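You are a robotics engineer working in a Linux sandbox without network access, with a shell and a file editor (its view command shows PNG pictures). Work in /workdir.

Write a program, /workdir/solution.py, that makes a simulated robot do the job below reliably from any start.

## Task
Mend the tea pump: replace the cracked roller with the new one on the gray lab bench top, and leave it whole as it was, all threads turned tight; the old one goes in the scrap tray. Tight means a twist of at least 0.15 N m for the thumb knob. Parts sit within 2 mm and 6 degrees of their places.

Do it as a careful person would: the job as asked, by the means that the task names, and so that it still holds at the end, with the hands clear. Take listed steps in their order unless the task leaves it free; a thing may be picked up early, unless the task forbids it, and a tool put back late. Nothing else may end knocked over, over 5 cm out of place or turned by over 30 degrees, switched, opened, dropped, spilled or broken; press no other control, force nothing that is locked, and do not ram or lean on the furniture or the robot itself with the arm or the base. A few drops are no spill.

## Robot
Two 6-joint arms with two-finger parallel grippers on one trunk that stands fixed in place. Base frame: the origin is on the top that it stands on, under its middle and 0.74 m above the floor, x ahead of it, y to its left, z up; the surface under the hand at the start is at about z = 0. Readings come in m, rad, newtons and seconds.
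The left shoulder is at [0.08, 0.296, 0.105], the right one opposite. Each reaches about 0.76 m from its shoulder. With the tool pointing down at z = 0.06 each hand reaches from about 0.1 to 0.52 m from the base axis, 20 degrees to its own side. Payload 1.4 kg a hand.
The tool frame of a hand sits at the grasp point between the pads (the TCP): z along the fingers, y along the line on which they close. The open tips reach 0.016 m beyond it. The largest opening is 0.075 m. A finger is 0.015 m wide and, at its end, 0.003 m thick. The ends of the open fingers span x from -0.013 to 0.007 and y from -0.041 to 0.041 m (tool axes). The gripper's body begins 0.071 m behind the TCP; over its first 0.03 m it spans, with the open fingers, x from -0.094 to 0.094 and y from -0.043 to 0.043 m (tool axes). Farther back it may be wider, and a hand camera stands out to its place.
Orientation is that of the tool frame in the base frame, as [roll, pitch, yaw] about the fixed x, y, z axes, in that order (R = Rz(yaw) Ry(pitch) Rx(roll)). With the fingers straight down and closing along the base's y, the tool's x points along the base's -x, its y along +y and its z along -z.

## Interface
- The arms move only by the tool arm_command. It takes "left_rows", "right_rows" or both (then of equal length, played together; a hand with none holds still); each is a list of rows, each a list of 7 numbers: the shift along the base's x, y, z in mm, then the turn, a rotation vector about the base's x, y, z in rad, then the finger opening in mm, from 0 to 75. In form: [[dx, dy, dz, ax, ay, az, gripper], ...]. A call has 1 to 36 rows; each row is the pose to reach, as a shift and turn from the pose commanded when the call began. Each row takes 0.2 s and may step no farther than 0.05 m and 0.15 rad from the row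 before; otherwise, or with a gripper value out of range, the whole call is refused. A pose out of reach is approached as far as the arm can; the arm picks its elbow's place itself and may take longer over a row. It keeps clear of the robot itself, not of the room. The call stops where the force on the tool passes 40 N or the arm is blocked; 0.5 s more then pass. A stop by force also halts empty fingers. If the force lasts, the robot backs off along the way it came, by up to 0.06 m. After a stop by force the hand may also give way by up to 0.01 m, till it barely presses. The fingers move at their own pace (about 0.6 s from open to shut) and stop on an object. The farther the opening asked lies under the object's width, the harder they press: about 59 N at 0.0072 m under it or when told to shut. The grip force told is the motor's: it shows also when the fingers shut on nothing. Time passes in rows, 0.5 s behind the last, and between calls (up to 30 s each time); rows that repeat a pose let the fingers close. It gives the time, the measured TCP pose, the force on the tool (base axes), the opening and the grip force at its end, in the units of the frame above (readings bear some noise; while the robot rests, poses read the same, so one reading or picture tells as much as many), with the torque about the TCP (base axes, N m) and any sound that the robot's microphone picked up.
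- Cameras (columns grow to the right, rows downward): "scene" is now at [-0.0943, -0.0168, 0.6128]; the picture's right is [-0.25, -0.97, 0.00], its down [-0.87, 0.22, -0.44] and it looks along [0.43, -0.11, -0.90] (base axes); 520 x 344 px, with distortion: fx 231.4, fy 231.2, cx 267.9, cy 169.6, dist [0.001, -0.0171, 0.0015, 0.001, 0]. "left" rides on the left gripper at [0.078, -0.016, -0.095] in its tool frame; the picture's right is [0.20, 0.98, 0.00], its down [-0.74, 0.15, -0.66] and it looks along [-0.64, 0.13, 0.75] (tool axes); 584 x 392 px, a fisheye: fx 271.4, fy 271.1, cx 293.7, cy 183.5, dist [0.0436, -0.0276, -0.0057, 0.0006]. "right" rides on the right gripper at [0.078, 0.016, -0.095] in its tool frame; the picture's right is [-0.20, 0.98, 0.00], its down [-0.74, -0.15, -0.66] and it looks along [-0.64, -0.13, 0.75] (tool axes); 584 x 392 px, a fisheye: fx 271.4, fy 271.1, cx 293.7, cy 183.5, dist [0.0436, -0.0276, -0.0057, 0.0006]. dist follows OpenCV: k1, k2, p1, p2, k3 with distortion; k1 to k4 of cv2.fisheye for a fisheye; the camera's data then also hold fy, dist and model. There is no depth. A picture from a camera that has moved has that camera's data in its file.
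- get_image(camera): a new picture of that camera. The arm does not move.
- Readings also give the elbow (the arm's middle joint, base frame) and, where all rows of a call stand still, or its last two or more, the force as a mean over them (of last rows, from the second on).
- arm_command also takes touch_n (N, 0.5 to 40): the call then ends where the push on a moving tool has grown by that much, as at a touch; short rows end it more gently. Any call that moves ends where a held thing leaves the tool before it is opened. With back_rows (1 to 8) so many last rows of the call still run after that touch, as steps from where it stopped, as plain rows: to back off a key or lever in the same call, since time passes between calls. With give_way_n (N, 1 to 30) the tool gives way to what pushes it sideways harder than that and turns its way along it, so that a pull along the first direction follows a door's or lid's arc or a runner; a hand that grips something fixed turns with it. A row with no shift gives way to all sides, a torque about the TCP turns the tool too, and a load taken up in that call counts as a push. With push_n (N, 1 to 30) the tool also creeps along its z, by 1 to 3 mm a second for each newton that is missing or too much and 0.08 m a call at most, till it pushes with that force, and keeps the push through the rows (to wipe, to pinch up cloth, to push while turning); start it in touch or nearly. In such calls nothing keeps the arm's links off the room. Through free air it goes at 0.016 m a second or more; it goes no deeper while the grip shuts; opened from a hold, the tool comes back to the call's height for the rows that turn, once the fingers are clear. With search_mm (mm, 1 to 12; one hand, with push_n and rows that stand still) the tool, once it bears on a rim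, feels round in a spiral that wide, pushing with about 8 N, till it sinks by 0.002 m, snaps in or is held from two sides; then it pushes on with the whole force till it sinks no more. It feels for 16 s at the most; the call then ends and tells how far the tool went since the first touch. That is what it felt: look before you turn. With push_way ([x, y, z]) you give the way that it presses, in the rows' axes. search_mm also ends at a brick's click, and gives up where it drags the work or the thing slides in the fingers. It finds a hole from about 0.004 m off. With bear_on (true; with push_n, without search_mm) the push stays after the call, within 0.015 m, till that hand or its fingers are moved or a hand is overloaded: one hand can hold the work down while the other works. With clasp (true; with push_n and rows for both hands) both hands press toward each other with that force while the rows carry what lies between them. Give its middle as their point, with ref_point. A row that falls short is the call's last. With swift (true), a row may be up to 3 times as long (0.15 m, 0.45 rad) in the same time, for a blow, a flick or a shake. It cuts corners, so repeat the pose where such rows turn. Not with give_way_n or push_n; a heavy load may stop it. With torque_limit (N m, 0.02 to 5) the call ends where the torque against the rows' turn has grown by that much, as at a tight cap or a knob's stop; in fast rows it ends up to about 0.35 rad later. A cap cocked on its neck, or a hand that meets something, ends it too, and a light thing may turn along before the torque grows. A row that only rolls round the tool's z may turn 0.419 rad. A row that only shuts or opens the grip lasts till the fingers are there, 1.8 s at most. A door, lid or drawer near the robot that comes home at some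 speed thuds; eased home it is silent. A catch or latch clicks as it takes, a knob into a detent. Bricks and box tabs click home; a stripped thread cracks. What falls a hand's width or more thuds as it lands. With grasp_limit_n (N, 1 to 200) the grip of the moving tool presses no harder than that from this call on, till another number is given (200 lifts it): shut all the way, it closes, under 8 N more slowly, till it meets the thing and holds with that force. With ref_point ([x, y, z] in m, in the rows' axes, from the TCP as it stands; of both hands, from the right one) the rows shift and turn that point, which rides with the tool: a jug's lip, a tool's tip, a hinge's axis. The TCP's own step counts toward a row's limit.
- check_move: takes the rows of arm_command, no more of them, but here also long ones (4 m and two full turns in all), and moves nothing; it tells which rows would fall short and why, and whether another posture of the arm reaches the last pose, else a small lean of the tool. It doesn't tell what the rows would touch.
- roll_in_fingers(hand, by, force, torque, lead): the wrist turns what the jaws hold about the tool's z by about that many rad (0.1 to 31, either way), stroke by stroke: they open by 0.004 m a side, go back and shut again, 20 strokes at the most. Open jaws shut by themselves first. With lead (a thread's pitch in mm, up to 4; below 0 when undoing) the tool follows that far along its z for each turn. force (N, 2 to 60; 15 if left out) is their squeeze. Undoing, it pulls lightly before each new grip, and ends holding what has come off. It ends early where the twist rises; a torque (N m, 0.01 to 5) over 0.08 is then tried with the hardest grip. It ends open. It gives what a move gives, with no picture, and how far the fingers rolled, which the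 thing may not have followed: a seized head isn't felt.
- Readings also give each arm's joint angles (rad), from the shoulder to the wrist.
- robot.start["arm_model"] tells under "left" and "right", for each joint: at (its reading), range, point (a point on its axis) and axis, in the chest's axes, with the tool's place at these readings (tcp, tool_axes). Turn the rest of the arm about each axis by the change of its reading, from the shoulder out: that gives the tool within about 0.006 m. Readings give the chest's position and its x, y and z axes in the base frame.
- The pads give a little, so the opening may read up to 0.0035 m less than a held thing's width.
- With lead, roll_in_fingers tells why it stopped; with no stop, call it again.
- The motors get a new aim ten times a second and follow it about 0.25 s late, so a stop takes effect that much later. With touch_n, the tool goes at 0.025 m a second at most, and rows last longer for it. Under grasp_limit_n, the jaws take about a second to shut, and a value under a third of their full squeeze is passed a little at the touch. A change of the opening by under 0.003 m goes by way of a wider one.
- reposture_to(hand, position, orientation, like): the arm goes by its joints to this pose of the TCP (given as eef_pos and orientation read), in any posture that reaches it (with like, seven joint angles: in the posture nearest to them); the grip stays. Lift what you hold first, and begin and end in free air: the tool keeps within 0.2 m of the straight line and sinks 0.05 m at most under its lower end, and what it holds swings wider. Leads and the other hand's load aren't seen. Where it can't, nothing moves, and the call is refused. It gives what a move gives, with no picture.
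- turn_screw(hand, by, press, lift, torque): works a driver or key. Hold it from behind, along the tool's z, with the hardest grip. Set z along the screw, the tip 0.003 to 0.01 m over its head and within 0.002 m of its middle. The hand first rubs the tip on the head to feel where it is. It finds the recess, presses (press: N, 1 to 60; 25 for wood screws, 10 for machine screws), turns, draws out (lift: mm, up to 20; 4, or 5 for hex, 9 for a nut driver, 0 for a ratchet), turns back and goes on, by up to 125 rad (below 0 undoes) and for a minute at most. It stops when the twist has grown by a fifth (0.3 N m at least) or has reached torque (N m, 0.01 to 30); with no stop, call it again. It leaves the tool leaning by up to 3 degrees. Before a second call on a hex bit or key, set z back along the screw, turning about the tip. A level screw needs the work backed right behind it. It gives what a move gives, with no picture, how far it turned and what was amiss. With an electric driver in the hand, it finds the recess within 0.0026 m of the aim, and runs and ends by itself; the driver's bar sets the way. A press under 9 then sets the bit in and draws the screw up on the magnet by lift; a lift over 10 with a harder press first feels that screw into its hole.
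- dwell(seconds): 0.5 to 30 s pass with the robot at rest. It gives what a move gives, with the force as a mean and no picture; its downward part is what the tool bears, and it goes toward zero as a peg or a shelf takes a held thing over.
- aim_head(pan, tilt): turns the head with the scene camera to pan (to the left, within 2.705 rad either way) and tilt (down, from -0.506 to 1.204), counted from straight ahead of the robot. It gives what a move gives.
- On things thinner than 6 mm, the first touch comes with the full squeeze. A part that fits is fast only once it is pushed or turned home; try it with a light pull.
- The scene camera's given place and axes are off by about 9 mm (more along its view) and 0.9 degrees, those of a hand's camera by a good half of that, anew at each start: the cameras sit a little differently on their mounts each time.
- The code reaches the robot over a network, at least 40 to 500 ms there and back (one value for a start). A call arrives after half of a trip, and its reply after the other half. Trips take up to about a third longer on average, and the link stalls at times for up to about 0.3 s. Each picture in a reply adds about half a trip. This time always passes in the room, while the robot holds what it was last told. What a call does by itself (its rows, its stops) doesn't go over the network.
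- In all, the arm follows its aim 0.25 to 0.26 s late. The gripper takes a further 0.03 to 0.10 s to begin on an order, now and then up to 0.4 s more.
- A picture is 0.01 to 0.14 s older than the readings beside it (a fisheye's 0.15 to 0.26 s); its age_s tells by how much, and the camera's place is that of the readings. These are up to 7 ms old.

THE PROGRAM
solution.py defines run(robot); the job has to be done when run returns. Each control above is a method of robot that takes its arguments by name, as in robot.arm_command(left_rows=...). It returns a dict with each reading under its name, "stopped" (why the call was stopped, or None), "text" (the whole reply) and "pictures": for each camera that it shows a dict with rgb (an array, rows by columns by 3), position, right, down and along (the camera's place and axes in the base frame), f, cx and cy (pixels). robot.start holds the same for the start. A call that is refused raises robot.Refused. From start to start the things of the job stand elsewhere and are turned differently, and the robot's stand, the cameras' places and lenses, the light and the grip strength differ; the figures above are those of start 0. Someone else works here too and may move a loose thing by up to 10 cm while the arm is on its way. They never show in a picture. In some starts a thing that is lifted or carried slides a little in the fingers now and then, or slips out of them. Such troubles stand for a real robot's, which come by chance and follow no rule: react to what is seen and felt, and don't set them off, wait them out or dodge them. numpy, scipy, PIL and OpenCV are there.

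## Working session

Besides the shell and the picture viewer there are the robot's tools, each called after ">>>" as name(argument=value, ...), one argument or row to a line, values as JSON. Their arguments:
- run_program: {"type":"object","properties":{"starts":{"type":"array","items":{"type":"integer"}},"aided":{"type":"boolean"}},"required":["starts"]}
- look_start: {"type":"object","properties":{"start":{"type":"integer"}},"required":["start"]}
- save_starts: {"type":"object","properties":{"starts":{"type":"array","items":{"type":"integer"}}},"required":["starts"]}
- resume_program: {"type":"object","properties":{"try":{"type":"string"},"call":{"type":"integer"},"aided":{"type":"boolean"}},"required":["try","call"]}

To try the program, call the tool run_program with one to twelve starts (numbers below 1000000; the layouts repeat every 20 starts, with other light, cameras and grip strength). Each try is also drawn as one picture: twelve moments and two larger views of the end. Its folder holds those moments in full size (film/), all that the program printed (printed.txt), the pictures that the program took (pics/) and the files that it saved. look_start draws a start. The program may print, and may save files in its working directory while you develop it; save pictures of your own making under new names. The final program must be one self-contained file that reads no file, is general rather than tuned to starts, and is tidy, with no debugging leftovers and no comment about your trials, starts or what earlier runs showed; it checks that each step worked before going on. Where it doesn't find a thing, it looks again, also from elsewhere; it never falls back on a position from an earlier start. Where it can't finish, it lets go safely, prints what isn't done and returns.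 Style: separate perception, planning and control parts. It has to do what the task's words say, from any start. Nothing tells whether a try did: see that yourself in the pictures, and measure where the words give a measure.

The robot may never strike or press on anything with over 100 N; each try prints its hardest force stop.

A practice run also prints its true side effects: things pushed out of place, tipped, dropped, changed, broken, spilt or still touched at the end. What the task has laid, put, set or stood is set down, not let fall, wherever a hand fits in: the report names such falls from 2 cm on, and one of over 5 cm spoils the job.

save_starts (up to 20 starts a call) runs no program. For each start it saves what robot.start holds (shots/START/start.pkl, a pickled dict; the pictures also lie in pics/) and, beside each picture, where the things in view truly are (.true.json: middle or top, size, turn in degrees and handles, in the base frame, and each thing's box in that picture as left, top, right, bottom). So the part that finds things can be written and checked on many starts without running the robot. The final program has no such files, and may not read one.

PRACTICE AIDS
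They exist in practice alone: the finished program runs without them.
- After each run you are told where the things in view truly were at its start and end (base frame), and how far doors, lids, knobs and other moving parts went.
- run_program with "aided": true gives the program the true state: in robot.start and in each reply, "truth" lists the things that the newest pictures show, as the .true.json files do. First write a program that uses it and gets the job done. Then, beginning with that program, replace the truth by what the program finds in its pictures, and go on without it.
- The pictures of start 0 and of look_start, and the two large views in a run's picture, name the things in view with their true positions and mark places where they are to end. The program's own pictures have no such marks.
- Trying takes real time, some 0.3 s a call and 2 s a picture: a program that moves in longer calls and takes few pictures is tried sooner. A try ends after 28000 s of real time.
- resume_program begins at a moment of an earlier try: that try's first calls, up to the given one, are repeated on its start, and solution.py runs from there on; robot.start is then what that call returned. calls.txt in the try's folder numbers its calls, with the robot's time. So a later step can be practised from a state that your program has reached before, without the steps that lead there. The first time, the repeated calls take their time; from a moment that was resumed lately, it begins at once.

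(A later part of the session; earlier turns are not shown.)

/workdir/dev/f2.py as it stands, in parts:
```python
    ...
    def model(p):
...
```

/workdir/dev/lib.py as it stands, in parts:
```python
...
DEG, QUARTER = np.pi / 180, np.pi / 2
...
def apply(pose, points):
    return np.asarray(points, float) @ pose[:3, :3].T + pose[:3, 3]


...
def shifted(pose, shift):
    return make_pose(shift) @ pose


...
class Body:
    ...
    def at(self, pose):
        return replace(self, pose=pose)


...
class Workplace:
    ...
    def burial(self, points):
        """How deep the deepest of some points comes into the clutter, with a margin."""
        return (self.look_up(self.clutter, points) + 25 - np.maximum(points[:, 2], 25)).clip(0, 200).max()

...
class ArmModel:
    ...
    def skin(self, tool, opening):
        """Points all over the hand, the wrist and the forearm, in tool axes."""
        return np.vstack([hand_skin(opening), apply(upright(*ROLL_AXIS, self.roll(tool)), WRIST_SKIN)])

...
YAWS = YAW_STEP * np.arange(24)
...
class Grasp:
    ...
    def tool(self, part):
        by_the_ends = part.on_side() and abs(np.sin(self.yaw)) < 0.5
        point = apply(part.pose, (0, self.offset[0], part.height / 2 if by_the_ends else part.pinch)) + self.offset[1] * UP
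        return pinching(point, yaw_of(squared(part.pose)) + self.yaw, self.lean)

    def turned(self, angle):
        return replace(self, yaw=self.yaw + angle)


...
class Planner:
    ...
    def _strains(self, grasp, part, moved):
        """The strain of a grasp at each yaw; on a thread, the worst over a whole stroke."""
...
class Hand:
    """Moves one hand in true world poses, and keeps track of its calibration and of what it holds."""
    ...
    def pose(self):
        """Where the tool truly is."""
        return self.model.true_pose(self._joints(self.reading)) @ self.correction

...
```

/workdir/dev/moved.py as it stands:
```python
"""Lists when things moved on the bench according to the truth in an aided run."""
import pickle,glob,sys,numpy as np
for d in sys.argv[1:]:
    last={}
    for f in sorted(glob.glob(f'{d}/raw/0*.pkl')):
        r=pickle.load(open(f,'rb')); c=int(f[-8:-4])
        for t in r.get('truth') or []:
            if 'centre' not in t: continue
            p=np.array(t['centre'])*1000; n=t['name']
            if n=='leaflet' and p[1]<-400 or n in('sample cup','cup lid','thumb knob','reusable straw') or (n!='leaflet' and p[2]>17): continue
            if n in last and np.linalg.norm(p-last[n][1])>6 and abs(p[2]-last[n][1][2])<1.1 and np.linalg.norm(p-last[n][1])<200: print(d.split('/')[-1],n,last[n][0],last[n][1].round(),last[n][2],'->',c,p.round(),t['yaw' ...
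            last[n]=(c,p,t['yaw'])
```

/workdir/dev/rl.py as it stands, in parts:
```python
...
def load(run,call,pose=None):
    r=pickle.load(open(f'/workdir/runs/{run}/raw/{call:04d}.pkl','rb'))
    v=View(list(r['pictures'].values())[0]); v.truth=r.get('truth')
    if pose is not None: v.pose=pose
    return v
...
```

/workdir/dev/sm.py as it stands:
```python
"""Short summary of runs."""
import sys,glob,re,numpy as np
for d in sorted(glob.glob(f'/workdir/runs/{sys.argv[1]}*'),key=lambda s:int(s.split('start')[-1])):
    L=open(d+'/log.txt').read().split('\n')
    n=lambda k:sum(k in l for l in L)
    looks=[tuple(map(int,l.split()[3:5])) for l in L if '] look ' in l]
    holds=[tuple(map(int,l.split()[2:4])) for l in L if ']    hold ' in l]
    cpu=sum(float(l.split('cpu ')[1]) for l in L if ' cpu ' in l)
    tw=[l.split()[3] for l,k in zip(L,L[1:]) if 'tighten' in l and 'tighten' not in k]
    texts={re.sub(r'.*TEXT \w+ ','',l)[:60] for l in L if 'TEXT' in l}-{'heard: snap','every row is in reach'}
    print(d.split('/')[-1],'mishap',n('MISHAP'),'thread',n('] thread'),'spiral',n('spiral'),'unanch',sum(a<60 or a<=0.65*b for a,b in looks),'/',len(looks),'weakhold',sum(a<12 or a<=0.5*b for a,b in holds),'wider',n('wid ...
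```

>>> run_program(
  starts=[100,101,102,103,104,105,106,107,108,109,110,111],
  aided=true,
)

```text
start 100: the program ran to its end; ended at 939 s after 376 calls; force stops 0; side effects: none; picture: runs/024_start100/film.png
truly, at the start (base frame, m): roller middle [0.278, 0.053, 0.012], turned 44.0 degrees; rotor disc middle [0.285, -0.075, 0.093], turned -90.0 degrees; bearing bridge middle [0.285, -0.075, 0.112], turned -90.0 degrees; thumb knob middle [0.285, -0.019, 0.123], turned -90.0 degrees; thumb knob middle [0.285, -0.131, 0.123], turned -90.0 degrees; cracked roller middle [0.266, -0.075, 0.077], turned -90.0 degrees; scrap tray top [0.22, -0.221, 0.004], turned -118.0 degrees; sample cup middle [0.435, -0.383, 0.049], turned -90.0 degrees; cup lid middle [0.33, -0.377, 0.007], turned -90.0 degrees; sample cup middle [0.435, -0.458, 0.049], turned -90.0 degrees; leaflet middle [0.478, 0.043, 0.133], turned -91.0 degrees; cup lid middle [0.243, -0.377, 0.007], turned -90.0 degrees; scrap tray middle [0.22, -0.221, 0.013], turned -118.0 degrees; sample cup middle [0.435, -0.533, 0.049], turned -90.0 degrees; sample cup middle [0.435, -0.608, 0.049], turned -90.0 degrees; tasting board middle [0.285, -0.595, 0.016], turned -90.0 degrees
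truly, at the end (base frame, m): roller middle [0.266, -0.075, 0.077], turned 44.0 degrees; roller middle [0.295, -0.091, 0.077], turned -90.0 degrees; rotor disc middle [0.285, -0.075, 0.093], turned -90.0 degrees; bearing bridge middle [0.285, -0.075, 0.112], turned -90.0 degrees; shaft collar middle [0.285, -0.075, 0.102], turned 91.0 degrees; thumb knob middle [0.285, -0.019, 0.123], turned -40.0 degrees; thumb knob middle [0.285, -0.131, 0.123], turned -69.0 degrees; cracked roller middle [0.22, -0.221, 0.016], turned -75.0 degrees; scrap tray top [0.22, -0.221, 0.004], turned -118.0 degrees; cup lid middle [0.243, -0.377, 0.007], turned -90.0 degrees; scrap tray middle [0.22, -0.221, 0.013], turned -118.0 degrees; cup lid middle [0.33, -0.377, 0.007], turned -90.0 degrees; sample cup middle [0.435, -0.383, 0.049], turned -90.0 degrees; sample cup middle [0.435, -0.458, 0.049], turned -90.0 degrees; sample cup middle [0.435, -0.533, 0.049], turned -90.0 degrees; tasting board middle [0.285, -0.595, 0.016], turned -90.0 degrees
The pump is mended.

start 101: the program ran to its end; ended at 945 s after 371 calls; force stops 0; side effects: none; picture: runs/024_start101/film.png
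truly, at the start (base frame, m): roller middle [0.107, 0.081, 0.012], turned -138.0 degrees; roller middle [0.294, -0.141, 0.077], turned -90.0 degrees; rotor disc middle [0.285, -0.125, 0.093], turned -90.0 degrees; bearing bridge middle [0.285, -0.125, 0.112], turned -90.0 degrees; thumb knob middle [0.285, -0.069, 0.123], turned -90.0 degrees; thumb knob middle [0.285, -0.181, 0.123], turned -90.0 degrees; cracked roller middle [0.266, -0.125, 0.077], turned -90.0 degrees; scrap tray top [0.319, 0.044, 0.004], turned -108.0 degrees; sample cup middle [0.435, -0.433, 0.049], turned -90.0 degrees; cup lid middle [0.33, -0.427, 0.007], turned -90.0 degrees; sample cup middle [0.435, -0.508, 0.049], turned -90.0 degrees; cup lid middle [0.243, -0.427, 0.007], turned -90.0 degrees; scrap tray middle [0.319, 0.044, 0.013], turned -108.0 degrees; sample cup middle [0.435, -0.583, 0.049], turned -90.0 degrees; leaflet middle [0.567, -0.038, 0.133], turned -95.0 degrees; sample cup middle [0.435, -0.658, 0.049], turned -90.0 degrees
truly, at the end (base frame, m): roller middle [0.266, -0.125, 0.077], turned 115.0 degrees; roller middle [0.294, -0.142, 0.077], turned -90.0 degrees; roller middle [0.294, -0.109, 0.077], turned -90.0 degrees; rotor disc middle [0.285, -0.125, 0.093], turned -90.0 degrees; bearing bridge middle [0.285, -0.124, 0.112], turned -90.0 degrees; shaft collar middle [0.285, -0.125, 0.102], turned -49.0 degrees; thumb knob middle [0.285, -0.069, 0.123], turned -39.0 degrees; thumb knob middle [0.285, -0.181, 0.123], turned -56.0 degrees; cracked roller middle [0.319, 0.044, 0.016], turned 75.0 degrees; scrap tray top [0.319, 0.044, 0.004], turned -108.0 degrees; cup lid middle [0.243, -0.427, 0.007], turned -90.0 degrees; cup lid middle [0.33, -0.427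, 0.007], turned -90.0 degrees; sample cup middle [0.435, -0.433, 0.049], turned -90.0 degrees; sample cup middle [0.435, -0.508, 0.049], turned -90.0 degrees; scrap tray middle [0.319, 0.044, 0.013], turned -108.0 degrees; sample cup middle [0.435, -0.583, 0.049], turned -90.0 degrees
The pump is mended.

start 102: the program ran to its end; ended at 963 s after 388 calls; force stops 0; side effects: none; picture: runs/024_start102/film.png
truly, at the start (base frame, m): roller middle [0.297, -0.102, 0.012], turned 107.0 degrees; rotor disc middle [0.185, -0.125, 0.093], turned -90.0 degrees; bearing bridge middle [0.185, -0.125, 0.112], turned -90.0 degrees; thumb knob middle [0.185, -0.069, 0.123], turned -90.0 degrees; thumb knob middle [0.185, -0.181, 0.123], turned -90.0 degrees; cracked roller middle [0.166, -0.125, 0.077], turned -90.0 degrees; scrap tray top [0.231, -0.276, 0.004], turned -81.0 degrees; sample cup middle [0.335, -0.433, 0.049], turned -90.0 degrees; scrap tray middle [0.231, -0.276, 0.013], turned -81.0 degrees; sample cup middle [0.335, -0.508, 0.049], turned -90.0 degrees; cup lid middle [0.23, -0.427, 0.007], turned -90.0 degrees; leaflet middle [0.465, -0.007, 0.133], turned -79.0 degrees; sample cup middle [0.335, -0.583, 0.049], turned -90.0 degrees; cup lid middle [0.143, -0.427, 0.007], turned -90.0 degrees; leaflet middle [0.529, -0.645, 0.133], turned -90.0 degrees; sample cup middle [0.335, -0.658, 0.049], turned -90.0 degrees
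truly, at the end (base frame, m): roller middle [0.166, -0.125, 0.077], turned 1.0 degrees; rotor disc middle [0.185, -0.126, 0.093], turned -90.0 degrees; bearing bridge middle [0.185, -0.126, 0.112], turned -90.0 degrees; thumb knob middle [0.185, -0.069, 0.123], turned -38.0 degrees; thumb knob middle [0.185, -0.181, 0.123], turned -126.0 degrees; cracked roller middle [0.232, -0.275, 0.016], turned -164.0 degrees; scrap tray top [0.231, -0.276, 0.004], turned -81.0 degrees; scrap tray middle [0.231, -0.276, 0.013], turned -81.0 degrees; sample cup middle [0.335, -0.433, 0.049], turned -90.0 degrees; cup lid middle [0.23, -0.427, 0.007], turned -90.0 degrees; cup lid middle [0.143, -0.427, 0.007], turned -90.0 degrees; sample cup middle [0.335, -0.508, 0.049], turned -90.0 degrees; sample cup middle [0.335, -0.583, 0.049], turned -90.0 degrees; leaflet middle [0.465, -0.007, 0.133], turned -79.0 degrees; sample cup middle [0.335, -0.658, 0.049], turned -90.0 degrees; tasting board middle [0.185, -0.645, 0.016], turned -90.0 degrees
Setback: the bridge is not where it was.
The pump is mended.

start 103: the program ran to its end; ended at 1094 s after 397 calls; force stops 0; side effects: none; picture: runs/024_start103/film.png
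truly, at the start (base frame, m): roller middle [0.143, 0.015, 0.012], turned 63.0 degrees; rotor disc middle [0.285, -0.025, 0.093], turned -90.0 degrees; bearing bridge middle [0.285, -0.025, 0.112], turned -90.0 degrees; thumb knob middle [0.285, 0.031, 0.123], turned -90.0 degrees; thumb knob middle [0.285, -0.081, 0.123], turned -90.0 degrees; cracked roller middle [0.266, -0.025, 0.077], turned -90.0 degrees; scrap tray top [0.4, -0.177, 0.004], turned -92.0 degrees; sample cup middle [0.435, -0.333, 0.049], turned -90.0 degrees; cup lid middle [0.33, -0.327, 0.007], turned -90.0 degrees; sample cup middle [0.435, -0.408, 0.049], turned -90.0 degrees; scrap tray middle [0.4, -0.177, 0.013], turned -92.0 degrees; cup lid middle [0.243, -0.327, 0.007], turned -90.0 degrees; sample cup middle [0.435, -0.483, 0.049], turned -90.0 degrees; sample cup middle [0.435, -0.558, 0.049], turned -90.0 degrees; leaflet middle [0.598, -0.095, 0.133], turned -86.0 degrees; tasting board middle [0.285, -0.545, 0.016], turned -90.0 degrees
truly, at the end (base frame, m): roller middle [0.266, -0.025, 0.077], turned 138.0 degrees; roller middle [0.295, -0.042, 0.077], turned -90.0 degrees; roller middle [0.295, -0.009, 0.077], turned -90.0 degrees; rotor disc middle [0.285, -0.025, 0.093], turned -90.0 degrees; bearing bridge middle [0.284, -0.025, 0.112], turned -90.0 degrees; shaft collar middle [0.285, -0.025, 0.102], turned -133.0 degrees; thumb knob middle [0.285, 0.031, 0.123], turned -45.0 degrees; thumb knob middle [0.285, -0.081, 0.123], turned -48.0 degrees; cracked roller middle [0.402, -0.176, 0.016], turned -90.0 degrees; scrap tray top [0.4, -0.177, 0.004], turned -92.0 degrees; cup lid middle [0.243, -0.327, 0.007], turned -90.0 degrees; cup lid middle [0.33, -0.327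, 0.007], turned -90.0 degrees; sample cup middle [0.435, -0.333, 0.049], turned -90.0 degrees; scrap tray middle [0.4, -0.177, 0.013], turned -92.0 degrees; sample cup middle [0.435, -0.408, 0.049], turned -90.0 degrees; sample cup middle [0.435, -0.483, 0.049], turned -90.0 degrees
Setback: the turning was stopped: stopped in row 12 (left hand): the held thing left the tool; the commanded pose is now the measured one.
The pump is mended.

start 104: the program ran to its end; ended at 903 s after 372 calls; force stops 0; side effects: none; picture: runs/024_start104/film.png
truly, at the start (base frame, m): roller middle [0.225, 0.212, 0.012], turned -163.0 degrees; rotor disc middle [0.235, 0.075, 0.093], turned -90.0 degrees; bearing bridge middle [0.235, 0.075, 0.112], turned -90.0 degrees; thumb knob middle [0.235, 0.131, 0.123], turned -90.0 degrees; thumb knob middle [0.235, 0.019, 0.123], turned -90.0 degrees; cracked roller middle [0.216, 0.075, 0.077], turned -90.0 degrees; scrap tray top [0.266, -0.075, 0.004], turned -89.0 degrees; sample cup middle [0.385, -0.308, 0.049], turned -90.0 degrees; sample cup middle [0.385, -0.233, 0.049], turned -90.0 degrees; sample cup middle [0.385, -0.383, 0.049], turned -90.0 degrees; cup lid middle [0.28, -0.227, 0.007], turned -90.0 degrees; sample cup middle [0.385, -0.458, 0.049], turned -90.0 degrees; leaflet middle [0.579, -0.445, 0.133], turned -90.0 degrees; cup lid middle [0.193, -0.227, 0.007], turned -90.0 degrees; tasting board middle [0.235, -0.445, 0.016], turned -90.0 degrees; reusable straw middle [0.395, -0.558, 0.055], turned -90.0 degrees
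truly, at the end (base frame, m): roller middle [0.216, 0.075, 0.077], turned -148.0 degrees; rotor disc middle [0.235, 0.076, 0.093], turned -90.0 degrees; bearing bridge middle [0.235, 0.075, 0.112], turned -90.0 degrees; thumb knob middle [0.235, 0.131, 0.123], turned -56.0 degrees; thumb knob middle [0.235, 0.019, 0.123], turned -85.0 degrees; cracked roller middle [0.268, -0.075, 0.016], turned 105.0 degrees; scrap tray top [0.266, -0.075, 0.004], turned -89.0 degrees; sample cup middle [0.385, -0.308, 0.049], turned -90.0 degrees; cup lid middle [0.28, -0.227, 0.007], turned -90.0 degrees; cup lid middle [0.193, -0.227, 0.007], turned -90.0 degrees; sample cup middle [0.385, -0.233, 0.049], turned -90.0 degrees; sample cup middle [0.385, -0.383, 0.049], turned -90.0 degrees; tasting board middle [0.235, -0.445, 0.016], turned -90.0 degrees; sample cup middle [0.385, -0.458, 0.049], turned -90.0 degrees; scrap tray middle [0.266, -0.075, 0.013], turned -89.0 degrees; reusable straw middle [0.395, -0.558, 0.055], turned -90.0 degrees
The pump is mended.

start 105: the program ran to its end; ended at 1108 s after 370 calls; force stops 0; side effects: none; picture: runs/024_start105/film.png
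truly, at the start (base frame, m): roller middle [0.295, 0.165, 0.012], turned 16.0 degrees; rotor disc middle [0.285, 0.025, 0.093], turned -90.0 degrees; bearing bridge middle [0.285, 0.025, 0.112], turned -90.0 degrees; thumb knob middle [0.285, 0.081, 0.123], turned -90.0 degrees; thumb knob middle [0.285, -0.031, 0.123], turned -90.0 degrees; cracked roller middle [0.266, 0.025, 0.077], turned -90.0 degrees; scrap tray top [0.303, -0.175, 0.004], turned -109.0 degrees; sample cup middle [0.435, -0.283, 0.049], turned -90.0 degrees; sample cup middle [0.435, -0.358, 0.049], turned -90.0 degrees; cup lid middle [0.33, -0.277, 0.007], turned -90.0 degrees; sample cup middle [0.435, -0.433, 0.049], turned -90.0 degrees; scrap tray middle [0.303, -0.175, 0.013], turned -109.0 degrees; cup lid middle [0.243, -0.277, 0.007], turned -90.0 degrees; sample cup middle [0.435, -0.508, 0.049], turned -90.0 degrees; tasting board middle [0.285, -0.495, 0.016], turned -90.0 degrees; leaflet middle [0.629, -0.495, 0.133], turned -90.0 degrees
truly, at the end (base frame, m): roller middle [0.266, 0.025, 0.077], turned -90.0 degrees; roller middle [0.294, 0.009, 0.077], turned -90.0 degrees; roller middle [0.294, 0.042, 0.077], turned -90.0 degrees; rotor disc middle [0.285, 0.025, 0.093], turned -90.0 degrees; bearing bridge middle [0.285, 0.025, 0.112], turned -90.0 degrees; thumb knob middle [0.285, 0.081, 0.123], turned -90.0 degrees; thumb knob middle [0.285, -0.031, 0.123], turned -101.0 degrees; cracked roller middle [0.305, -0.174, 0.016], turned 150.0 degrees; scrap tray top [0.303, -0.175, 0.004], turned -109.0 degrees; cup lid middle [0.243, -0.277, 0.007], turned -90.0 degrees; cup lid middle [0.33, -0.277, 0.007], turned -90.0 degrees; scrap tray middle [0.303, -0.175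, 0.013], turned -109.0 degrees; sample cup middle [0.435, -0.283, 0.049], turned -90.0 degrees; sample cup middle [0.435, -0.358, 0.049], turned -90.0 degrees; tasting board middle [0.285, -0.495, 0.016], turned -90.0 degrees; sample cup middle [0.435, -0.433, 0.049], turned -90.0 degrees
The pump is mended.

start 106: the program ran to its end; ended at 1081 s after 430 calls; force stops 0; side effects: none; picture: runs/024_start106/film.png
truly, at the start (base frame, m): roller middle [0.29, 0.186, 0.012], turned -116.0 degrees; rotor disc middle [0.285, 0.025, 0.093], turned -90.0 degrees; bearing bridge middle [0.285, 0.025, 0.112], turned -90.0 degrees; thumb knob middle [0.285, 0.081, 0.123], turned -90.0 degrees; thumb knob middle [0.285, -0.031, 0.123], turned -90.0 degrees; cracked roller middle [0.266, 0.025, 0.077], turned -90.0 degrees; scrap tray top [0.306, -0.166, 0.004], turned -114.0 degrees; sample cup middle [0.435, -0.283, 0.049], turned -90.0 degrees; sample cup middle [0.435, -0.358, 0.049], turned -90.0 degrees; cup lid middle [0.33, -0.277, 0.007], turned -90.0 degrees; sample cup middle [0.435, -0.433, 0.049], turned -90.0 degrees; cup lid middle [0.243, -0.277, 0.007], turned -90.0 degrees; scrap tray middle [0.306, -0.166, 0.013], turned -114.0 degrees; sample cup middle [0.435, -0.508, 0.049], turned -90.0 degrees; tasting board middle [0.285, -0.495, 0.016], turned -90.0 degrees; leaflet middle [0.532, 0.066, 0.133], turned -88.0 degrees
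truly, at the end (base frame, m): roller middle [0.266, 0.025, 0.077], turned -115.0 degrees; roller middle [0.294, 0.009, 0.077], turned -90.0 degrees; rotor disc middle [0.285, 0.025, 0.093], turned -90.0 degrees; bearing bridge middle [0.285, 0.025, 0.112], turned -90.0 degrees; thumb knob middle [0.285, 0.081, 0.123], turned -40.0 degrees; thumb knob middle [0.285, -0.031, 0.123], turned -21.0 degrees; cracked roller middle [0.307, -0.166, 0.016], turned -91.0 degrees; scrap tray top [0.306, -0.166, 0.004], turned -114.0 degrees; cup lid middle [0.243, -0.277, 0.007], turned -90.0 degrees; cup lid middle [0.33, -0.277, 0.007], turned -90.0 degrees; sample cup middle [0.435, -0.283, 0.049], turned -90.0 degrees; sample cup middle [0.435, -0.358, 0.049], turned -90.0 degrees; scrap tray middle [0.306, -0.166, 0.013], turned -114.0 degrees; tasting board middle [0.285, -0.495, 0.016], turned -90.0 degrees; sample cup middle [0.435, -0.433, 0.049], turned -90.0 degrees; sample cup middle [0.435, -0.508, 0.049], turned -90.0 degrees
Setback: the bridge left the fingers.
The pump is mended.

start 107: the program ran to its end; ended at 915 s after 370 calls; force stops 0; side effects: none; picture: runs/024_start107/film.png
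truly, at the start (base frame, m): roller middle [0.184, 0.128, 0.012], turned -130.0 degrees; rotor disc middle [0.235, -0.125, 0.093], turned -90.0 degrees; bearing bridge middle [0.235, -0.125, 0.112], turned -90.0 degrees; thumb knob middle [0.235, -0.069, 0.123], turned -90.0 degrees; thumb knob middle [0.235, -0.181, 0.123], turned -90.0 degrees; cracked roller middle [0.216, -0.125, 0.077], turned -90.0 degrees; scrap tray top [0.233, -0.32, 0.004], turned -74.0 degrees; scrap tray middle [0.233, -0.32, 0.013], turned -74.0 degrees; sample cup middle [0.385, -0.433, 0.049], turned -90.0 degrees; cup lid middle [0.28, -0.427, 0.007], turned -90.0 degrees; cup lid middle [0.193, -0.427, 0.007], turned -90.0 degrees; sample cup middle [0.385, -0.508, 0.049], turned -90.0 degrees; leaflet middle [0.484, -0.132, 0.133], turned -98.0 degrees; sample cup middle [0.385, -0.583, 0.049], turned -90.0 degrees; tasting board middle [0.235, -0.645, 0.016], turned -90.0 degrees; sample cup middle [0.385, -0.658, 0.049], turned -90.0 degrees
truly, at the end (base frame, m): roller middle [0.216, -0.125, 0.077], turned 49.0 degrees; rotor disc middle [0.235, -0.125, 0.093], turned -90.0 degrees; bearing bridge middle [0.235, -0.126, 0.112], turned -90.0 degrees; thumb knob middle [0.235, -0.069, 0.123], turned -34.0 degrees; thumb knob middle [0.235, -0.181, 0.123], turned -54.0 degrees; cracked roller middle [0.233, -0.321, 0.016], turned -60.0 degrees; scrap tray top [0.233, -0.32, 0.004], turned -74.0 degrees; scrap tray middle [0.233, -0.32, 0.013], turned -74.0 degrees; cup lid middle [0.28, -0.427, 0.007], turned -90.0 degrees; cup lid middle [0.193, -0.427, 0.007], turned -90.0 degrees; sample cup middle [0.385, -0.433, 0.049], turned -90.0 degrees; sample cup middle [0.385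, -0.508, 0.049], turned -90.0 degrees; leaflet middle [0.484, -0.132, 0.133], turned -98.0 degrees; sample cup middle [0.385, -0.583, 0.049], turned -90.0 degrees; tasting board middle [0.235, -0.645, 0.016], turned -90.0 degrees; sample cup middle [0.385, -0.658, 0.049], turned -90.0 degrees
The pump is mended.

start 108: the program ran to its end; ended at 928 s after 358 calls; force stops 0; side effects: none; picture: runs/024_start108/film.png
truly, at the start (base frame, m): roller middle [0.402, 0.085, 0.012], turned 115.0 degrees; rotor disc middle [0.285, -0.025, 0.093], turned -90.0 degrees; bearing bridge middle [0.285, -0.025, 0.112], turned -90.0 degrees; thumb knob middle [0.285, 0.031, 0.123], turned -90.0 degrees; thumb knob middle [0.285, -0.081, 0.123], turned -90.0 degrees; cracked roller middle [0.266, -0.025, 0.077], turned -90.0 degrees; scrap tray top [0.253, -0.182, 0.004], turned -76.0 degrees; sample cup middle [0.435, -0.333, 0.049], turned -90.0 degrees; cup lid middle [0.33, -0.327, 0.007], turned -90.0 degrees; sample cup middle [0.435, -0.408, 0.049], turned -90.0 degrees; cup lid middle [0.243, -0.327, 0.007], turned -90.0 degrees; sample cup middle [0.435, -0.483, 0.049], turned -90.0 degrees; scrap tray middle [0.253, -0.182, 0.013], turned -76.0 degrees; sample cup middle [0.435, -0.558, 0.049], turned -90.0 degrees; tasting board middle [0.285, -0.545, 0.016], turned -90.0 degrees; leaflet middle [0.581, -0.056, 0.133], turned -85.0 degrees
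truly, at the end (base frame, m): roller middle [0.266, -0.025, 0.077], turned 72.0 degrees; roller middle [0.294, -0.041, 0.077], turned -90.0 degrees; roller middle [0.294, -0.008, 0.077], turned -90.0 degrees; rotor disc middle [0.285, -0.025, 0.093], turned -89.0 degrees; bearing bridge middle [0.285, -0.025, 0.112], turned -90.0 degrees; shaft collar middle [0.285, -0.025, 0.102], turned -94.0 degrees; thumb knob middle [0.285, 0.031, 0.123], turned -14.0 degrees; thumb knob middle [0.285, -0.081, 0.123], turned -47.0 degrees; cracked roller middle [0.254, -0.182, 0.016], turned 166.0 degrees; scrap tray top [0.253, -0.182, 0.004], turned -76.0 degrees; cup lid middle [0.243, -0.327, 0.007], turned -90.0 degrees; cup lid middle [0.33, -0.327, 0.007], turned -90.0 degrees; scrap tray middle [0.253, -0.182, 0.013], turned -76.0 degrees; sample cup middle [0.435, -0.333, 0.049], turned -90.0 degrees; sample cup middle [0.435, -0.408, 0.049], turned -90.0 degrees; sample cup middle [0.435, -0.483, 0.049], turned -90.0 degrees
The pump is mended.

start 109: the program ran to its end; ended at 981 s after 380 calls; force stops 0; side effects: none; picture: runs/024_start109/film.png
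truly, at the start (base frame, m): roller middle [0.296, 0.1, 0.012], turned -9.0 degrees; rotor disc middle [0.285, -0.025, 0.093], turned -90.0 degrees; bearing bridge middle [0.285, -0.025, 0.112], turned -90.0 degrees; thumb knob middle [0.285, 0.031, 0.123], turned -90.0 degrees; thumb knob middle [0.285, -0.081, 0.123], turned -90.0 degrees; cracked roller middle [0.266, -0.025, 0.077], turned -90.0 degrees; scrap tray top [0.263, -0.17, 0.004], turned -101.0 degrees; sample cup middle [0.435, -0.333, 0.049], turned -90.0 degrees; cup lid middle [0.33, -0.327, 0.007], turned -90.0 degrees; sample cup middle [0.435, -0.408, 0.049], turned -90.0 degrees; cup lid middle [0.243, -0.327, 0.007], turned -90.0 degrees; sample cup middle [0.435, -0.483, 0.049], turned -90.0 degrees; scrap tray middle [0.263, -0.17, 0.013], turned -101.0 degrees; leaflet middle [0.51, 0.026, 0.133], turned -82.0 degrees; sample cup middle [0.435, -0.558, 0.049], turned -90.0 degrees; tasting board middle [0.285, -0.545, 0.016], turned -90.0 degrees
truly, at the end (base frame, m): roller middle [0.266, -0.025, 0.077], turned -9.0 degrees; roller middle [0.294, -0.042, 0.077], turned -90.0 degrees; rotor disc middle [0.285, -0.025, 0.093], turned -90.0 degrees; bearing bridge middle [0.285, -0.025, 0.112], turned -90.0 degrees; shaft collar middle [0.285, -0.025, 0.102], turned 105.0 degrees; thumb knob middle [0.285, 0.031, 0.123], turned -54.0 degrees; thumb knob middle [0.285, -0.081, 0.123], turned -48.0 degrees; cracked roller middle [0.264, -0.169, 0.016], turned 166.0 degrees; scrap tray top [0.263, -0.17, 0.004], turned -101.0 degrees; cup lid middle [0.243, -0.327, 0.007], turned -90.0 degrees; cup lid middle [0.33, -0.327, 0.007], turned -90.0 degrees; sample cup middle [0.435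, -0.333, 0.049], turned -90.0 degrees; scrap tray middle [0.263, -0.17, 0.013], turned -101.0 degrees; sample cup middle [0.435, -0.408, 0.049], turned -90.0 degrees; sample cup middle [0.435, -0.483, 0.049], turned -90.0 degrees; tasting board middle [0.285, -0.545, 0.016], turned -90.0 degrees
The pump is mended.

start 110: the program ran to its end; ended at 908 s after 357 calls; force stops 0; side effects: none; picture: runs/024_start110/film.png
truly, at the start (base frame, m): roller middle [0.179, -0.016, 0.012], turned 156.0 degrees; rotor disc middle [0.285, 0.075, 0.093], turned -90.0 degrees; bearing bridge middle [0.285, 0.075, 0.112], turned -90.0 degrees; thumb knob middle [0.285, 0.131, 0.123], turned -90.0 degrees; thumb knob middle [0.285, 0.019, 0.123], turned -90.0 degrees; cracked roller middle [0.266, 0.075, 0.077], turned -90.0 degrees; scrap tray top [0.255, -0.103, 0.004], turned -92.0 degrees; sample cup middle [0.435, -0.308, 0.049], turned -90.0 degrees; sample cup middle [0.435, -0.233, 0.049], turned -90.0 degrees; sample cup middle [0.435, -0.383, 0.049], turned -90.0 degrees; cup lid middle [0.33, -0.227, 0.007], turned -90.0 degrees; sample cup middle [0.435, -0.458, 0.049], turned -90.0 degrees; leaflet middle [0.558, 0.185, 0.133], turned -82.0 degrees; cup lid middle [0.243, -0.227, 0.007], turned -90.0 degrees; tasting board middle [0.285, -0.445, 0.016], turned -90.0 degrees; scrap tray middle [0.255, -0.103, 0.013], turned -92.0 degrees
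truly, at the end (base frame, m): roller middle [0.266, 0.075, 0.077], turned -99.0 degrees; roller middle [0.294, 0.059, 0.077], turned -90.0 degrees; roller middle [0.295, 0.092, 0.077], turned -90.0 degrees; rotor disc middle [0.285, 0.075, 0.093], turned -91.0 degrees; bearing bridge middle [0.285, 0.075, 0.112], turned -90.0 degrees; thumb knob middle [0.285, 0.131, 0.123], turned -36.0 degrees; thumb knob middle [0.285, 0.019, 0.123], turned -50.0 degrees; cracked roller middle [0.257, -0.102, 0.016], turned -45.0 degrees; scrap tray top [0.255, -0.103, 0.004], turned -92.0 degrees; cup lid middle [0.243, -0.227, 0.007], turned -90.0 degrees; cup lid middle [0.33, -0.227, 0.007], turned -90.0 degrees; tasting board middle [0.285, -0.445, 0.016], turned -90.0 degrees; sample cup middle [0.435, -0.308, 0.049], turned -90.0 degrees; sample cup middle [0.435, -0.233, 0.049], turned -90.0 degrees; sample cup middle [0.435, -0.383, 0.049], turned -90.0 degrees; scrap tray middle [0.255, -0.103, 0.013], turned -92.0 degrees
The pump is mended.

start 111: the program ran to its end; ended at 1021 s after 371 calls; force stops 0; side effects: none; picture: runs/024_start111/film.png
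truly, at the start (base frame, m): roller middle [0.306, 0.084, 0.012], turned -102.0 degrees; rotor disc middle [0.235, -0.075, 0.093], turned -90.0 degrees; bearing bridge middle [0.235, -0.075, 0.112], turned -90.0 degrees; thumb knob middle [0.235, -0.019, 0.123], turned -90.0 degrees; thumb knob middle [0.235, -0.131, 0.123], turned -90.0 degrees; cracked roller middle [0.216, -0.075, 0.077], turned -90.0 degrees; scrap tray top [0.269, -0.242, 0.004], turned -73.0 degrees; sample cup middle [0.385, -0.383, 0.049], turned -90.0 degrees; sample cup middle [0.385, -0.458, 0.049], turned -90.0 degrees; scrap tray middle [0.269, -0.242, 0.013], turned -73.0 degrees; cup lid middle [0.28, -0.377, 0.007], turned -90.0 degrees; sample cup middle [0.385, -0.533, 0.049], turned -90.0 degrees; cup lid middle [0.193, -0.377, 0.007], turned -90.0 degrees; leaflet middle [0.455, -0.015, 0.133], turned -88.0 degrees; sample cup middle [0.385, -0.608, 0.049], turned -90.0 degrees; leaflet middle [0.579, -0.595, 0.133], turned -90.0 degrees
truly, at the end (base frame, m): roller middle [0.216, -0.075, 0.077], turned 138.0 degrees; roller middle [0.245, -0.092, 0.077], turned -89.0 degrees; roller middle [0.245, -0.059, 0.077], turned -90.0 degrees; rotor disc middle [0.235, -0.075, 0.093], turned -90.0 degrees; bearing bridge middle [0.234, -0.075, 0.112], turned -90.0 degrees; shaft collar middle [0.235, -0.075, 0.102], turned -101.0 degrees; thumb knob middle [0.235, -0.019, 0.123], turned 104.0 degrees; thumb knob middle [0.235, -0.131, 0.123], turned -62.0 degrees; cracked roller middle [0.27, -0.241, 0.016], turned -120.0 degrees; scrap tray top [0.269, -0.242, 0.004], turned -73.0 degrees; scrap tray middle [0.269, -0.242, 0.013], turned -73.0 degrees; cup lid middle [0.193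, -0.377, 0.007], turned -90.0 degrees; cup lid middle [0.28, -0.377, 0.007], turned -90.0 degrees; sample cup middle [0.385, -0.383, 0.049], turned -90.0 degrees; sample cup middle [0.385, -0.458, 0.049], turned -90.0 degrees; sample cup middle [0.385, -0.533, 0.049], turned -90.0 degrees
The pump is mended.
```

```bash
cd /workdir/dev; python sm.py 024 | cut -c1-230; python moved.py ../runs/024*; for s in 111 108; do grep "tighten\|pull\|===== fitting the thumb" ../runs/024_start$s/log.txt | awk '{printf "%s %s %s; ", substr($2,1,2),$3,$4} END{print ""}'; done
```

```text
024_start100 mishap 0 thread 8 spiral 0 unanch 21 / 91 weakhold 0 wider 3 cpu 74 ['0.36', '0.39'] {'heard: pop'}
024_start101 mishap 0 thread 8 spiral 0 unanch 18 / 92 weakhold 0 wider 6 cpu 65 ['0.43', '0.38'] {'heard: pop'}
024_start102 mishap 1 thread 8 spiral 0 unanch 21 / 93 weakhold 0 wider 5 cpu 69 ['0.38', '0.34'] {'right hand would fall short: row 13 (row 13: joint 4 at its ', 'right hand would fall short: row 13, 14, 15, 16, 17, 18, 19,', 'ri
024_start103 mishap 1 thread 8 spiral 4 unanch 21 / 99 weakhold 0 wider 4 cpu 97 ['0.35', '0.34'] {'stopped in row 12 (left hand): the held thing left the tool;', 'heard: pop'}
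024_start104 mishap 0 thread 8 spiral 0 unanch 18 / 90 weakhold 0 wider 2 cpu 60 ['0.34', '0.33'] {'heard: pop'}
024_start105 mishap 0 thread 8 spiral 1 unanch 13 / 91 weakhold 0 wider 4 cpu 63 ['0.34', '0.4'] {'heard: pop'}
024_start106 mishap 1 thread 9 spiral 2 unanch 26 / 107 weakhold 0 wider 6 cpu 87 ['0.36', '0.39'] {'left hand would fall short: row 13 (row 13: joint 6 at its e', 'left hand would fall short: row 6, 7, 8, 9, 10, 11 (row 6: t', 'h
024_start107 mishap 0 thread 8 spiral 1 unanch 14 / 91 weakhold 0 wider 6 cpu 70 ['0.39', '0.39'] {'heard: pop'}
024_start108 mishap 0 thread 8 spiral 0 unanch 16 / 90 weakhold 0 wider 8 cpu 81 ['0.34', '0.38'] {'heard: pop'}
024_start109 mishap 0 thread 9 spiral 2 unanch 21 / 93 weakhold 0 wider 7 cpu 73 ['0.34', '0.41'] {'heard: pop'}
024_start110 mishap 0 thread 8 spiral 0 unanch 23 / 90 weakhold 0 wider 12 cpu 84 ['0.38', '0.34'] {'heard: pop'}
024_start111 mishap 0 thread 8 spiral 0 unanch 18 / 90 weakhold 0 wider 13 cpu 79 ['0.44', '0.4'] {'heard: pop'}
024_start100 rotor disc 201 [ 330. -268.    4.] 30.0 -> 203 [ 401. -246.    4.] 30.0
024_start100 leaflet 205 [483.  46. 133.] -90.0 -> 207 [487.  53. 133.] -89.0
024_start101 shaft collar 228 [189. -61.   5.] 31.0 -> 230 [112. -74.   5.] 42.0
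024_start102 bearing bridge 262 [202.  83.   4.] -150.0 -> 264 [141.  77.   4.] -148.0
024_start106 bearing bridge 274 [173. 136.   4.] -120.0 -> 283 [117. 163.   4.] -110.0
pu 0.29 [-1.1; pu 9.8 [-0.1; pu 0.6 [-1.8; pu 9.2 [; pu 1.02 [-1.3; ti 41.0 0.09; ti 23.43 0.12; ti 10.14 0.25; ti 3.48 0.27; ti -2.72 0.28; ti -8.69 0.44; == fitting the; pu 0.96 [-0.2; ti 41.0 0.12; ti 27.71 0.08; ti 8.71 0.24; ti 1.81 0.27; ti -4.39 0.34; ti -8.95 0.4; == fitting the; 
pu 0.52 [; pu 9.29 [; pu 0.75 [-1.7; pu 8.51 [-0.2; pu 0.85 [; ti 41.0 0.04; ti 22.0 0.14; ti 11.57 0.21; ti 3.97 0.26; ti -2.46 0.37; ti -6.33 0.34; == fitting the; pu 0.61 [; ti 41.0 0.1; ti 24.86 0.29; ti 19.12 0.28; ti 13.16 0.36; ti 9.06 0.38; == fitting the; 
```

```bash
cd /workdir/runs; grep -B9 -A14 MISHAP 024_start103/log.txt | cut -c1-190; grep -B6 -A6 MISHAP 024_start102/log.txt | cut -c1-190
```

```text
[27] plan thumb knob ('left', 315, 8, (0, 0)) 3.99
[28]       lag [-1.18  1.45 -0.37]
[29]       lag [0.41 1.04 1.47]
[30] look left 253 271 innov [ 0.06  0.39 -0.18 -0.22 -0.12 -0.07] at [ -0.13  58.44 153.58]
[32] look left 255 269 innov [-0.04  0.23 -0.36 -0.11 -0.14 -0.03] at [ -0.96  57.55 152.07]
[32] settled [ 0.2   0.45 -0.01]
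[34] settled [ 0.3   0.16 -0.88]
[35]    TEXT arm_command stopped in row 12 (left hand): the held thing left the tool; the commanded pose is now the measured one
[35] spin 89.6 22.3 [-5.37  0.93 -3.43  6.65 -1.12 41.58] [ 0.  -2.6 -1.5] 0.18
[35] MISHAP the turning was stopped: stopped in row 12 (left hand): the held thing left the tool; the commanded pose is now the measured one
[37]       lag [ 1.75 -2.65  2.23]
[38]       lag [ 1.84 -0.47 -1.72]
[39] look left 270 281 innov [ 0.08 -0.04 -0.09 -0.17 -0.07 -0.07] at [  1.18  55.57 167.85]
[39] refine thumb knob 53 68 0.0 [  0.36  56.13 123.05] -0.0 0.13 TRUE [  0.  56. 123.] -99.0 0
[39] refine thumb knob 54 68 0.0 [  0.21  56.27 123.52] -0.0 0.08 TRUE [  0.  56. 123.] -99.0 0
[39] refine thumb knob 42 68 0.0 [ -0.02  56.41 124.47] 0.0 0.2 TRUE [  0.  56. 123.] -99.0 0
[39] refine thumb knob 10 13 0.0 [26.56 32.74 80.25] 0.0 0.0 TRUE [  0.  56. 123.] -99.0 0
[39] refine thumb knob 11 15 0.0 [27.71 31.61 78.3 ] -0.02 2.21 TRUE [  0.  56. 123.] -99.0 0
[39] refine thumb knob 10 17 0.0 [27.33 33.83 80.9 ] 1.28 90.09 TRUE [  0.  56. 123.] -99.0 0
[39] refine thumb knob 8 12 0.0 [23.39 33.54 84.96] 30.99 90.0 TRUE [  0.  56. 123.] -99.0 0
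[39] refine thumb knob 8 12 0.0 [25.67 31.55 81.13] 30.67 88.44 TRUE [  0.  56. 123.] -99.0 0
[39] refine thumb knob 13 15 0.0 [24.32 33.56 85.03] 60.97 90.0 TRUE [  0.  56. 123.] -99.0 0
[39] refine thumb knob 10 18 0.0 [25.35 35.52 84.97] 87.9 90.0 TRUE [  0.  56. 123.] -99.0 0
[39] refine thumb knob 14 18 0.0 [27.53 33.98 80.87] 87.83 91.14 TRUE [  0.  56. 123.] -99.0 0
[260] plan bridge ('right', 90, 0, (0, 0)) 0.84
[260] plan bridge ('right', 90, 0, (0, 0)) 0.84
[261]       lag [ 1.05  1.02 -1.34]
[262] look right 72 96 innov [ 0.21  0.1   0.22 -0.1   0.03  0.01] at [ 18.6  209.51  76.15]
[262] refine bridge 131 140 0.75 [ 16.86 208.71   4.76] -59.73 0.09 TRUE [ 17. 208.   4.] -150.0 0
[264] look right 52 70 innov [ 0.09  0.07  0.2  -0.05 -0.02  0.02] at [ 17.11 209.85  32.88]
[264] MISHAP the bridge is not where it was
[266]       lag [ 0.2  -0.25 -0.49]
[267]       lag [0.79 1.72 0.77]
[268]       lag [-0.01  1.59 -0.33]
[269] look left 244 247 innov [-1.02  1.   -0.79 -0.41 -0.49 -0.07] at [ 18.25 210.02 170.42]
[269] refine bridge 86 107 0.83 [-44.19 202.17   3.86] 121.86 0.01 TRUE [-44. 202.   4.] -148.0 0
[269] refine bridge 47 90 0.61 [-91.46 172.65   3.91] 122.09 0.01 TRUE [-44. 202.   4.] -148.0 0
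```

```bash
cd /workdir/dev; awk -F'[][]' '$2>=197 && $2<=216' ../runs/024_start100/log.txt | cut -c1-170 | grep -v "lag\|hold" | head -30; python - <<'E'
import pickle,glob,numpy as np
for f in sorted(glob.glob('../runs/024_start100/raw/0*.pkl')):
    r=pickle.load(open(f,'rb'))
    for t in r.get('truth') or []:
        if t['name']=='leaflet' and t['centre'][1]>-.3 and 150<int(f[-8:-4])<260: print(f[-8:-4],(np.array(t['centre'])*1000).round()[:2],t['yaw'],t['tilt'],end='; ')
E
```

```text
[197] press 7.0 [ 0.57  0.77 -1.23  0.17 -0.26  0.05] [ 0.9 -0.1  3.9]
[201] look right 138 146 innov [-0.34 -0.11 -0.18  0.04 -0.07 -0.05] at [-20.08   0.51 132.31]
[201] refine new roller 41 46 0.64 [-19.01  -0.18  76.4 ] 0.0 0.26 TRUE [-19.   0.  77.] 44.0 0
[201] ===== fitting the new roller [] 504.1 cpu 4.2
[201] plan rotor disc ('right', 300, 0, (0, 0)) 0.55
[201] plan rotor disc ('right', 300, 0, (0, 0)) 0.55
[203] look right 128 133 innov [ 0.01  0.38  0.22  0.02  0.07 -0.02] at [  43.5  -191.46   79.26]
[203] refine rotor disc 93 99 1.0 [ 117.48 -170.79    3.36] -0.12 0.07 TRUE [ 116. -171.    4.] 30.0 0
[203] plan rotor disc ('right', 300, 0, (0, 0)) 5.61
[205] look right 164 180 innov [-0.1   0.47  0.4  -0.    0.08  0.03] at [ 120.37 -169.86   79.15]
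[205] refine rotor disc 128 147 1.0 [ 117.1  -170.5     2.82] 119.92 0.03 TRUE [ 116. -171.    4.] 30.0 0
[207] look right 78 79 innov [ 0.23 -0.64  0.48  0.02  0.07  0.05] at [ 116.93 -171.57   28.15]
[207] refine rotor disc 140 147 1.0 [ 117.79 -170.27    3.4 ] 119.96 0.01 TRUE [ 116. -171.    4.] 30.0 0
[207] settled [-0.85 -1.3  -0.78]
[209] look right 75 78 innov [ 0.15 -0.37  0.24 -0.02  0.09  0.05] at [ 117.46 -170.6    19.71]
[209] refine rotor disc 139 147 1.0 [ 117.78 -170.02    3.39] 120.03 0.03 TRUE [ 116. -171.    4.] 30.0 0
[211] settled [ 0.14 -0.48 -0.18]
[212] took rotor disc 52.8 [-0.26 -0.   -0.1 ]
[214] look right 109 117 innov [ 0.24 -0.4   0.59  0.05  0.05  0.02] at [ 115.6  -169.87   45.54]
[214] release [ 0.  0. 89.  0.  0.  0.] 0.45
[216] look right 154 172 innov [-0.67  0.02  0.28 -0.05 -0.2   0.09] at [  1.15  -2.07 143.19]
0154 [478.  43.] -91.0 0; 0156 [478.  43.] -91.0 0; 0158 [478.  43.] -91.0 0; 0164 [478.  43.] -91.0 0; 0168 [478.  43.] -91.0 0; 0170 [478.  43.] -91.0 0; 0175 [478.  43.] -91.0 0; 0176 [478.  43.] -91.0 0; 0178 [478.  43.] -91.0 0; 0180 [478.  43.] -91.0 0; 0183 [478.  43.] -91.0 0; 0187 [478.  43.] -91.0 0; 0189 [478.  43.] -91.0 0; 0191 [478.  43.] -91.0 0; 0201 [478.  43.] -91.0 0; 0205 [483.  46.] -90.0 0; 0207 [487.  53.] -89.0 0; 0209 [487.  53.] -89.0 0; 0214 [488.  56.] -89.0 0; 0216 [488.  56.] -89.0 0; 0218 [488.  56.] -89.0 0; 0222 [488.  56.] -89.0 0; 0228 [488.  56.] -89.0 0; 0232 [488.  56.] -89.0 0; 0234 [488.  56.] -89.0 0; 0237 [488.  56.] -89.0 0; 0241 [488.  56.] -89.0 0; 0243 [488.  56.] -89.0 0; 0245 [488.  56.] -89.0 0; 0255 [488.  56.] -89.0 0; 0257 [488.  56.] -89.0 0; 0259 [488.  56.] -89.0 0; 
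```

```bash
cd /workdir/dev; cat > p6.py <<'E'
from lib import *
import pickle
Hand.may_go=lambda s,g:True
m,P=pickle.load(open('../runs/024_start100/st/0201_fit.pkl','rb')); w=m.workplace; p=w.disc; p.pose=shifted(p.pose,np.array((117.5,-170.5,0))-p.pose[:3,3]); h=m.hands[1]
g=Grasp(h,0.,0.); a=m.planner._strains(g,p,p); b=m.planner._strains(g,p.at(p.seat),p)
def pts(t): return apply(t,h.model.skin(t,p.gape))
print(' '.join(f'{y/DEG:.0f}:{x:.1f}/{z:.1f}/{w.burial(pts(g.turned(y).tool(p))):.0f}' for y,x,z in zip(YAWS,a,b)))
im=cv2.resize(np.dstack([255-w.clutter*0.7]*3).astype(np.uint8),None,fx=4,fy=4,interpolation=0); px=lambda x:tuple(int(v) for v in np.array(x[:2])+560)
for q in pts(g.turned(300*DEG).tool(p)): cv2.circle(im,px(q),1,(0,0,255),-1)
cv2.circle(im,px(np.array((478,43))-P[:2]),4,(255,0,0),-1)
o=cv2.resize(cv2.imread('../runs/024_start100/ov/0205.jpg'),(745,500))
cv2.imwrite('../v/a.png',np.hstack([im[250:750,450:950][::-1],o]))
E
python p6.py
```

```text
0:6.1/0.9/141 15:7.8/1.1/128 30:inf/inf/107 45:inf/inf/143 60:inf/1.1/151 75:inf/1.0/151 90:inf/0.9/166 105:inf/0.7/175 120:inf/0.5/175 135:7.1/inf/166 150:6.7/inf/159 165:6.3/0.7/150 180:6.5/inf/159 195:6.9/inf/169 210:7.1/inf/175 225:7.1/inf/175 240:6.5/inf/159 255:6.2/inf/151 270:6.2/inf/151 285:5.5/2.3/134 300:5.3/0.5/130 315:5.4/inf/130 330:5.9/inf/141 345:5.8/0.8/137
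```

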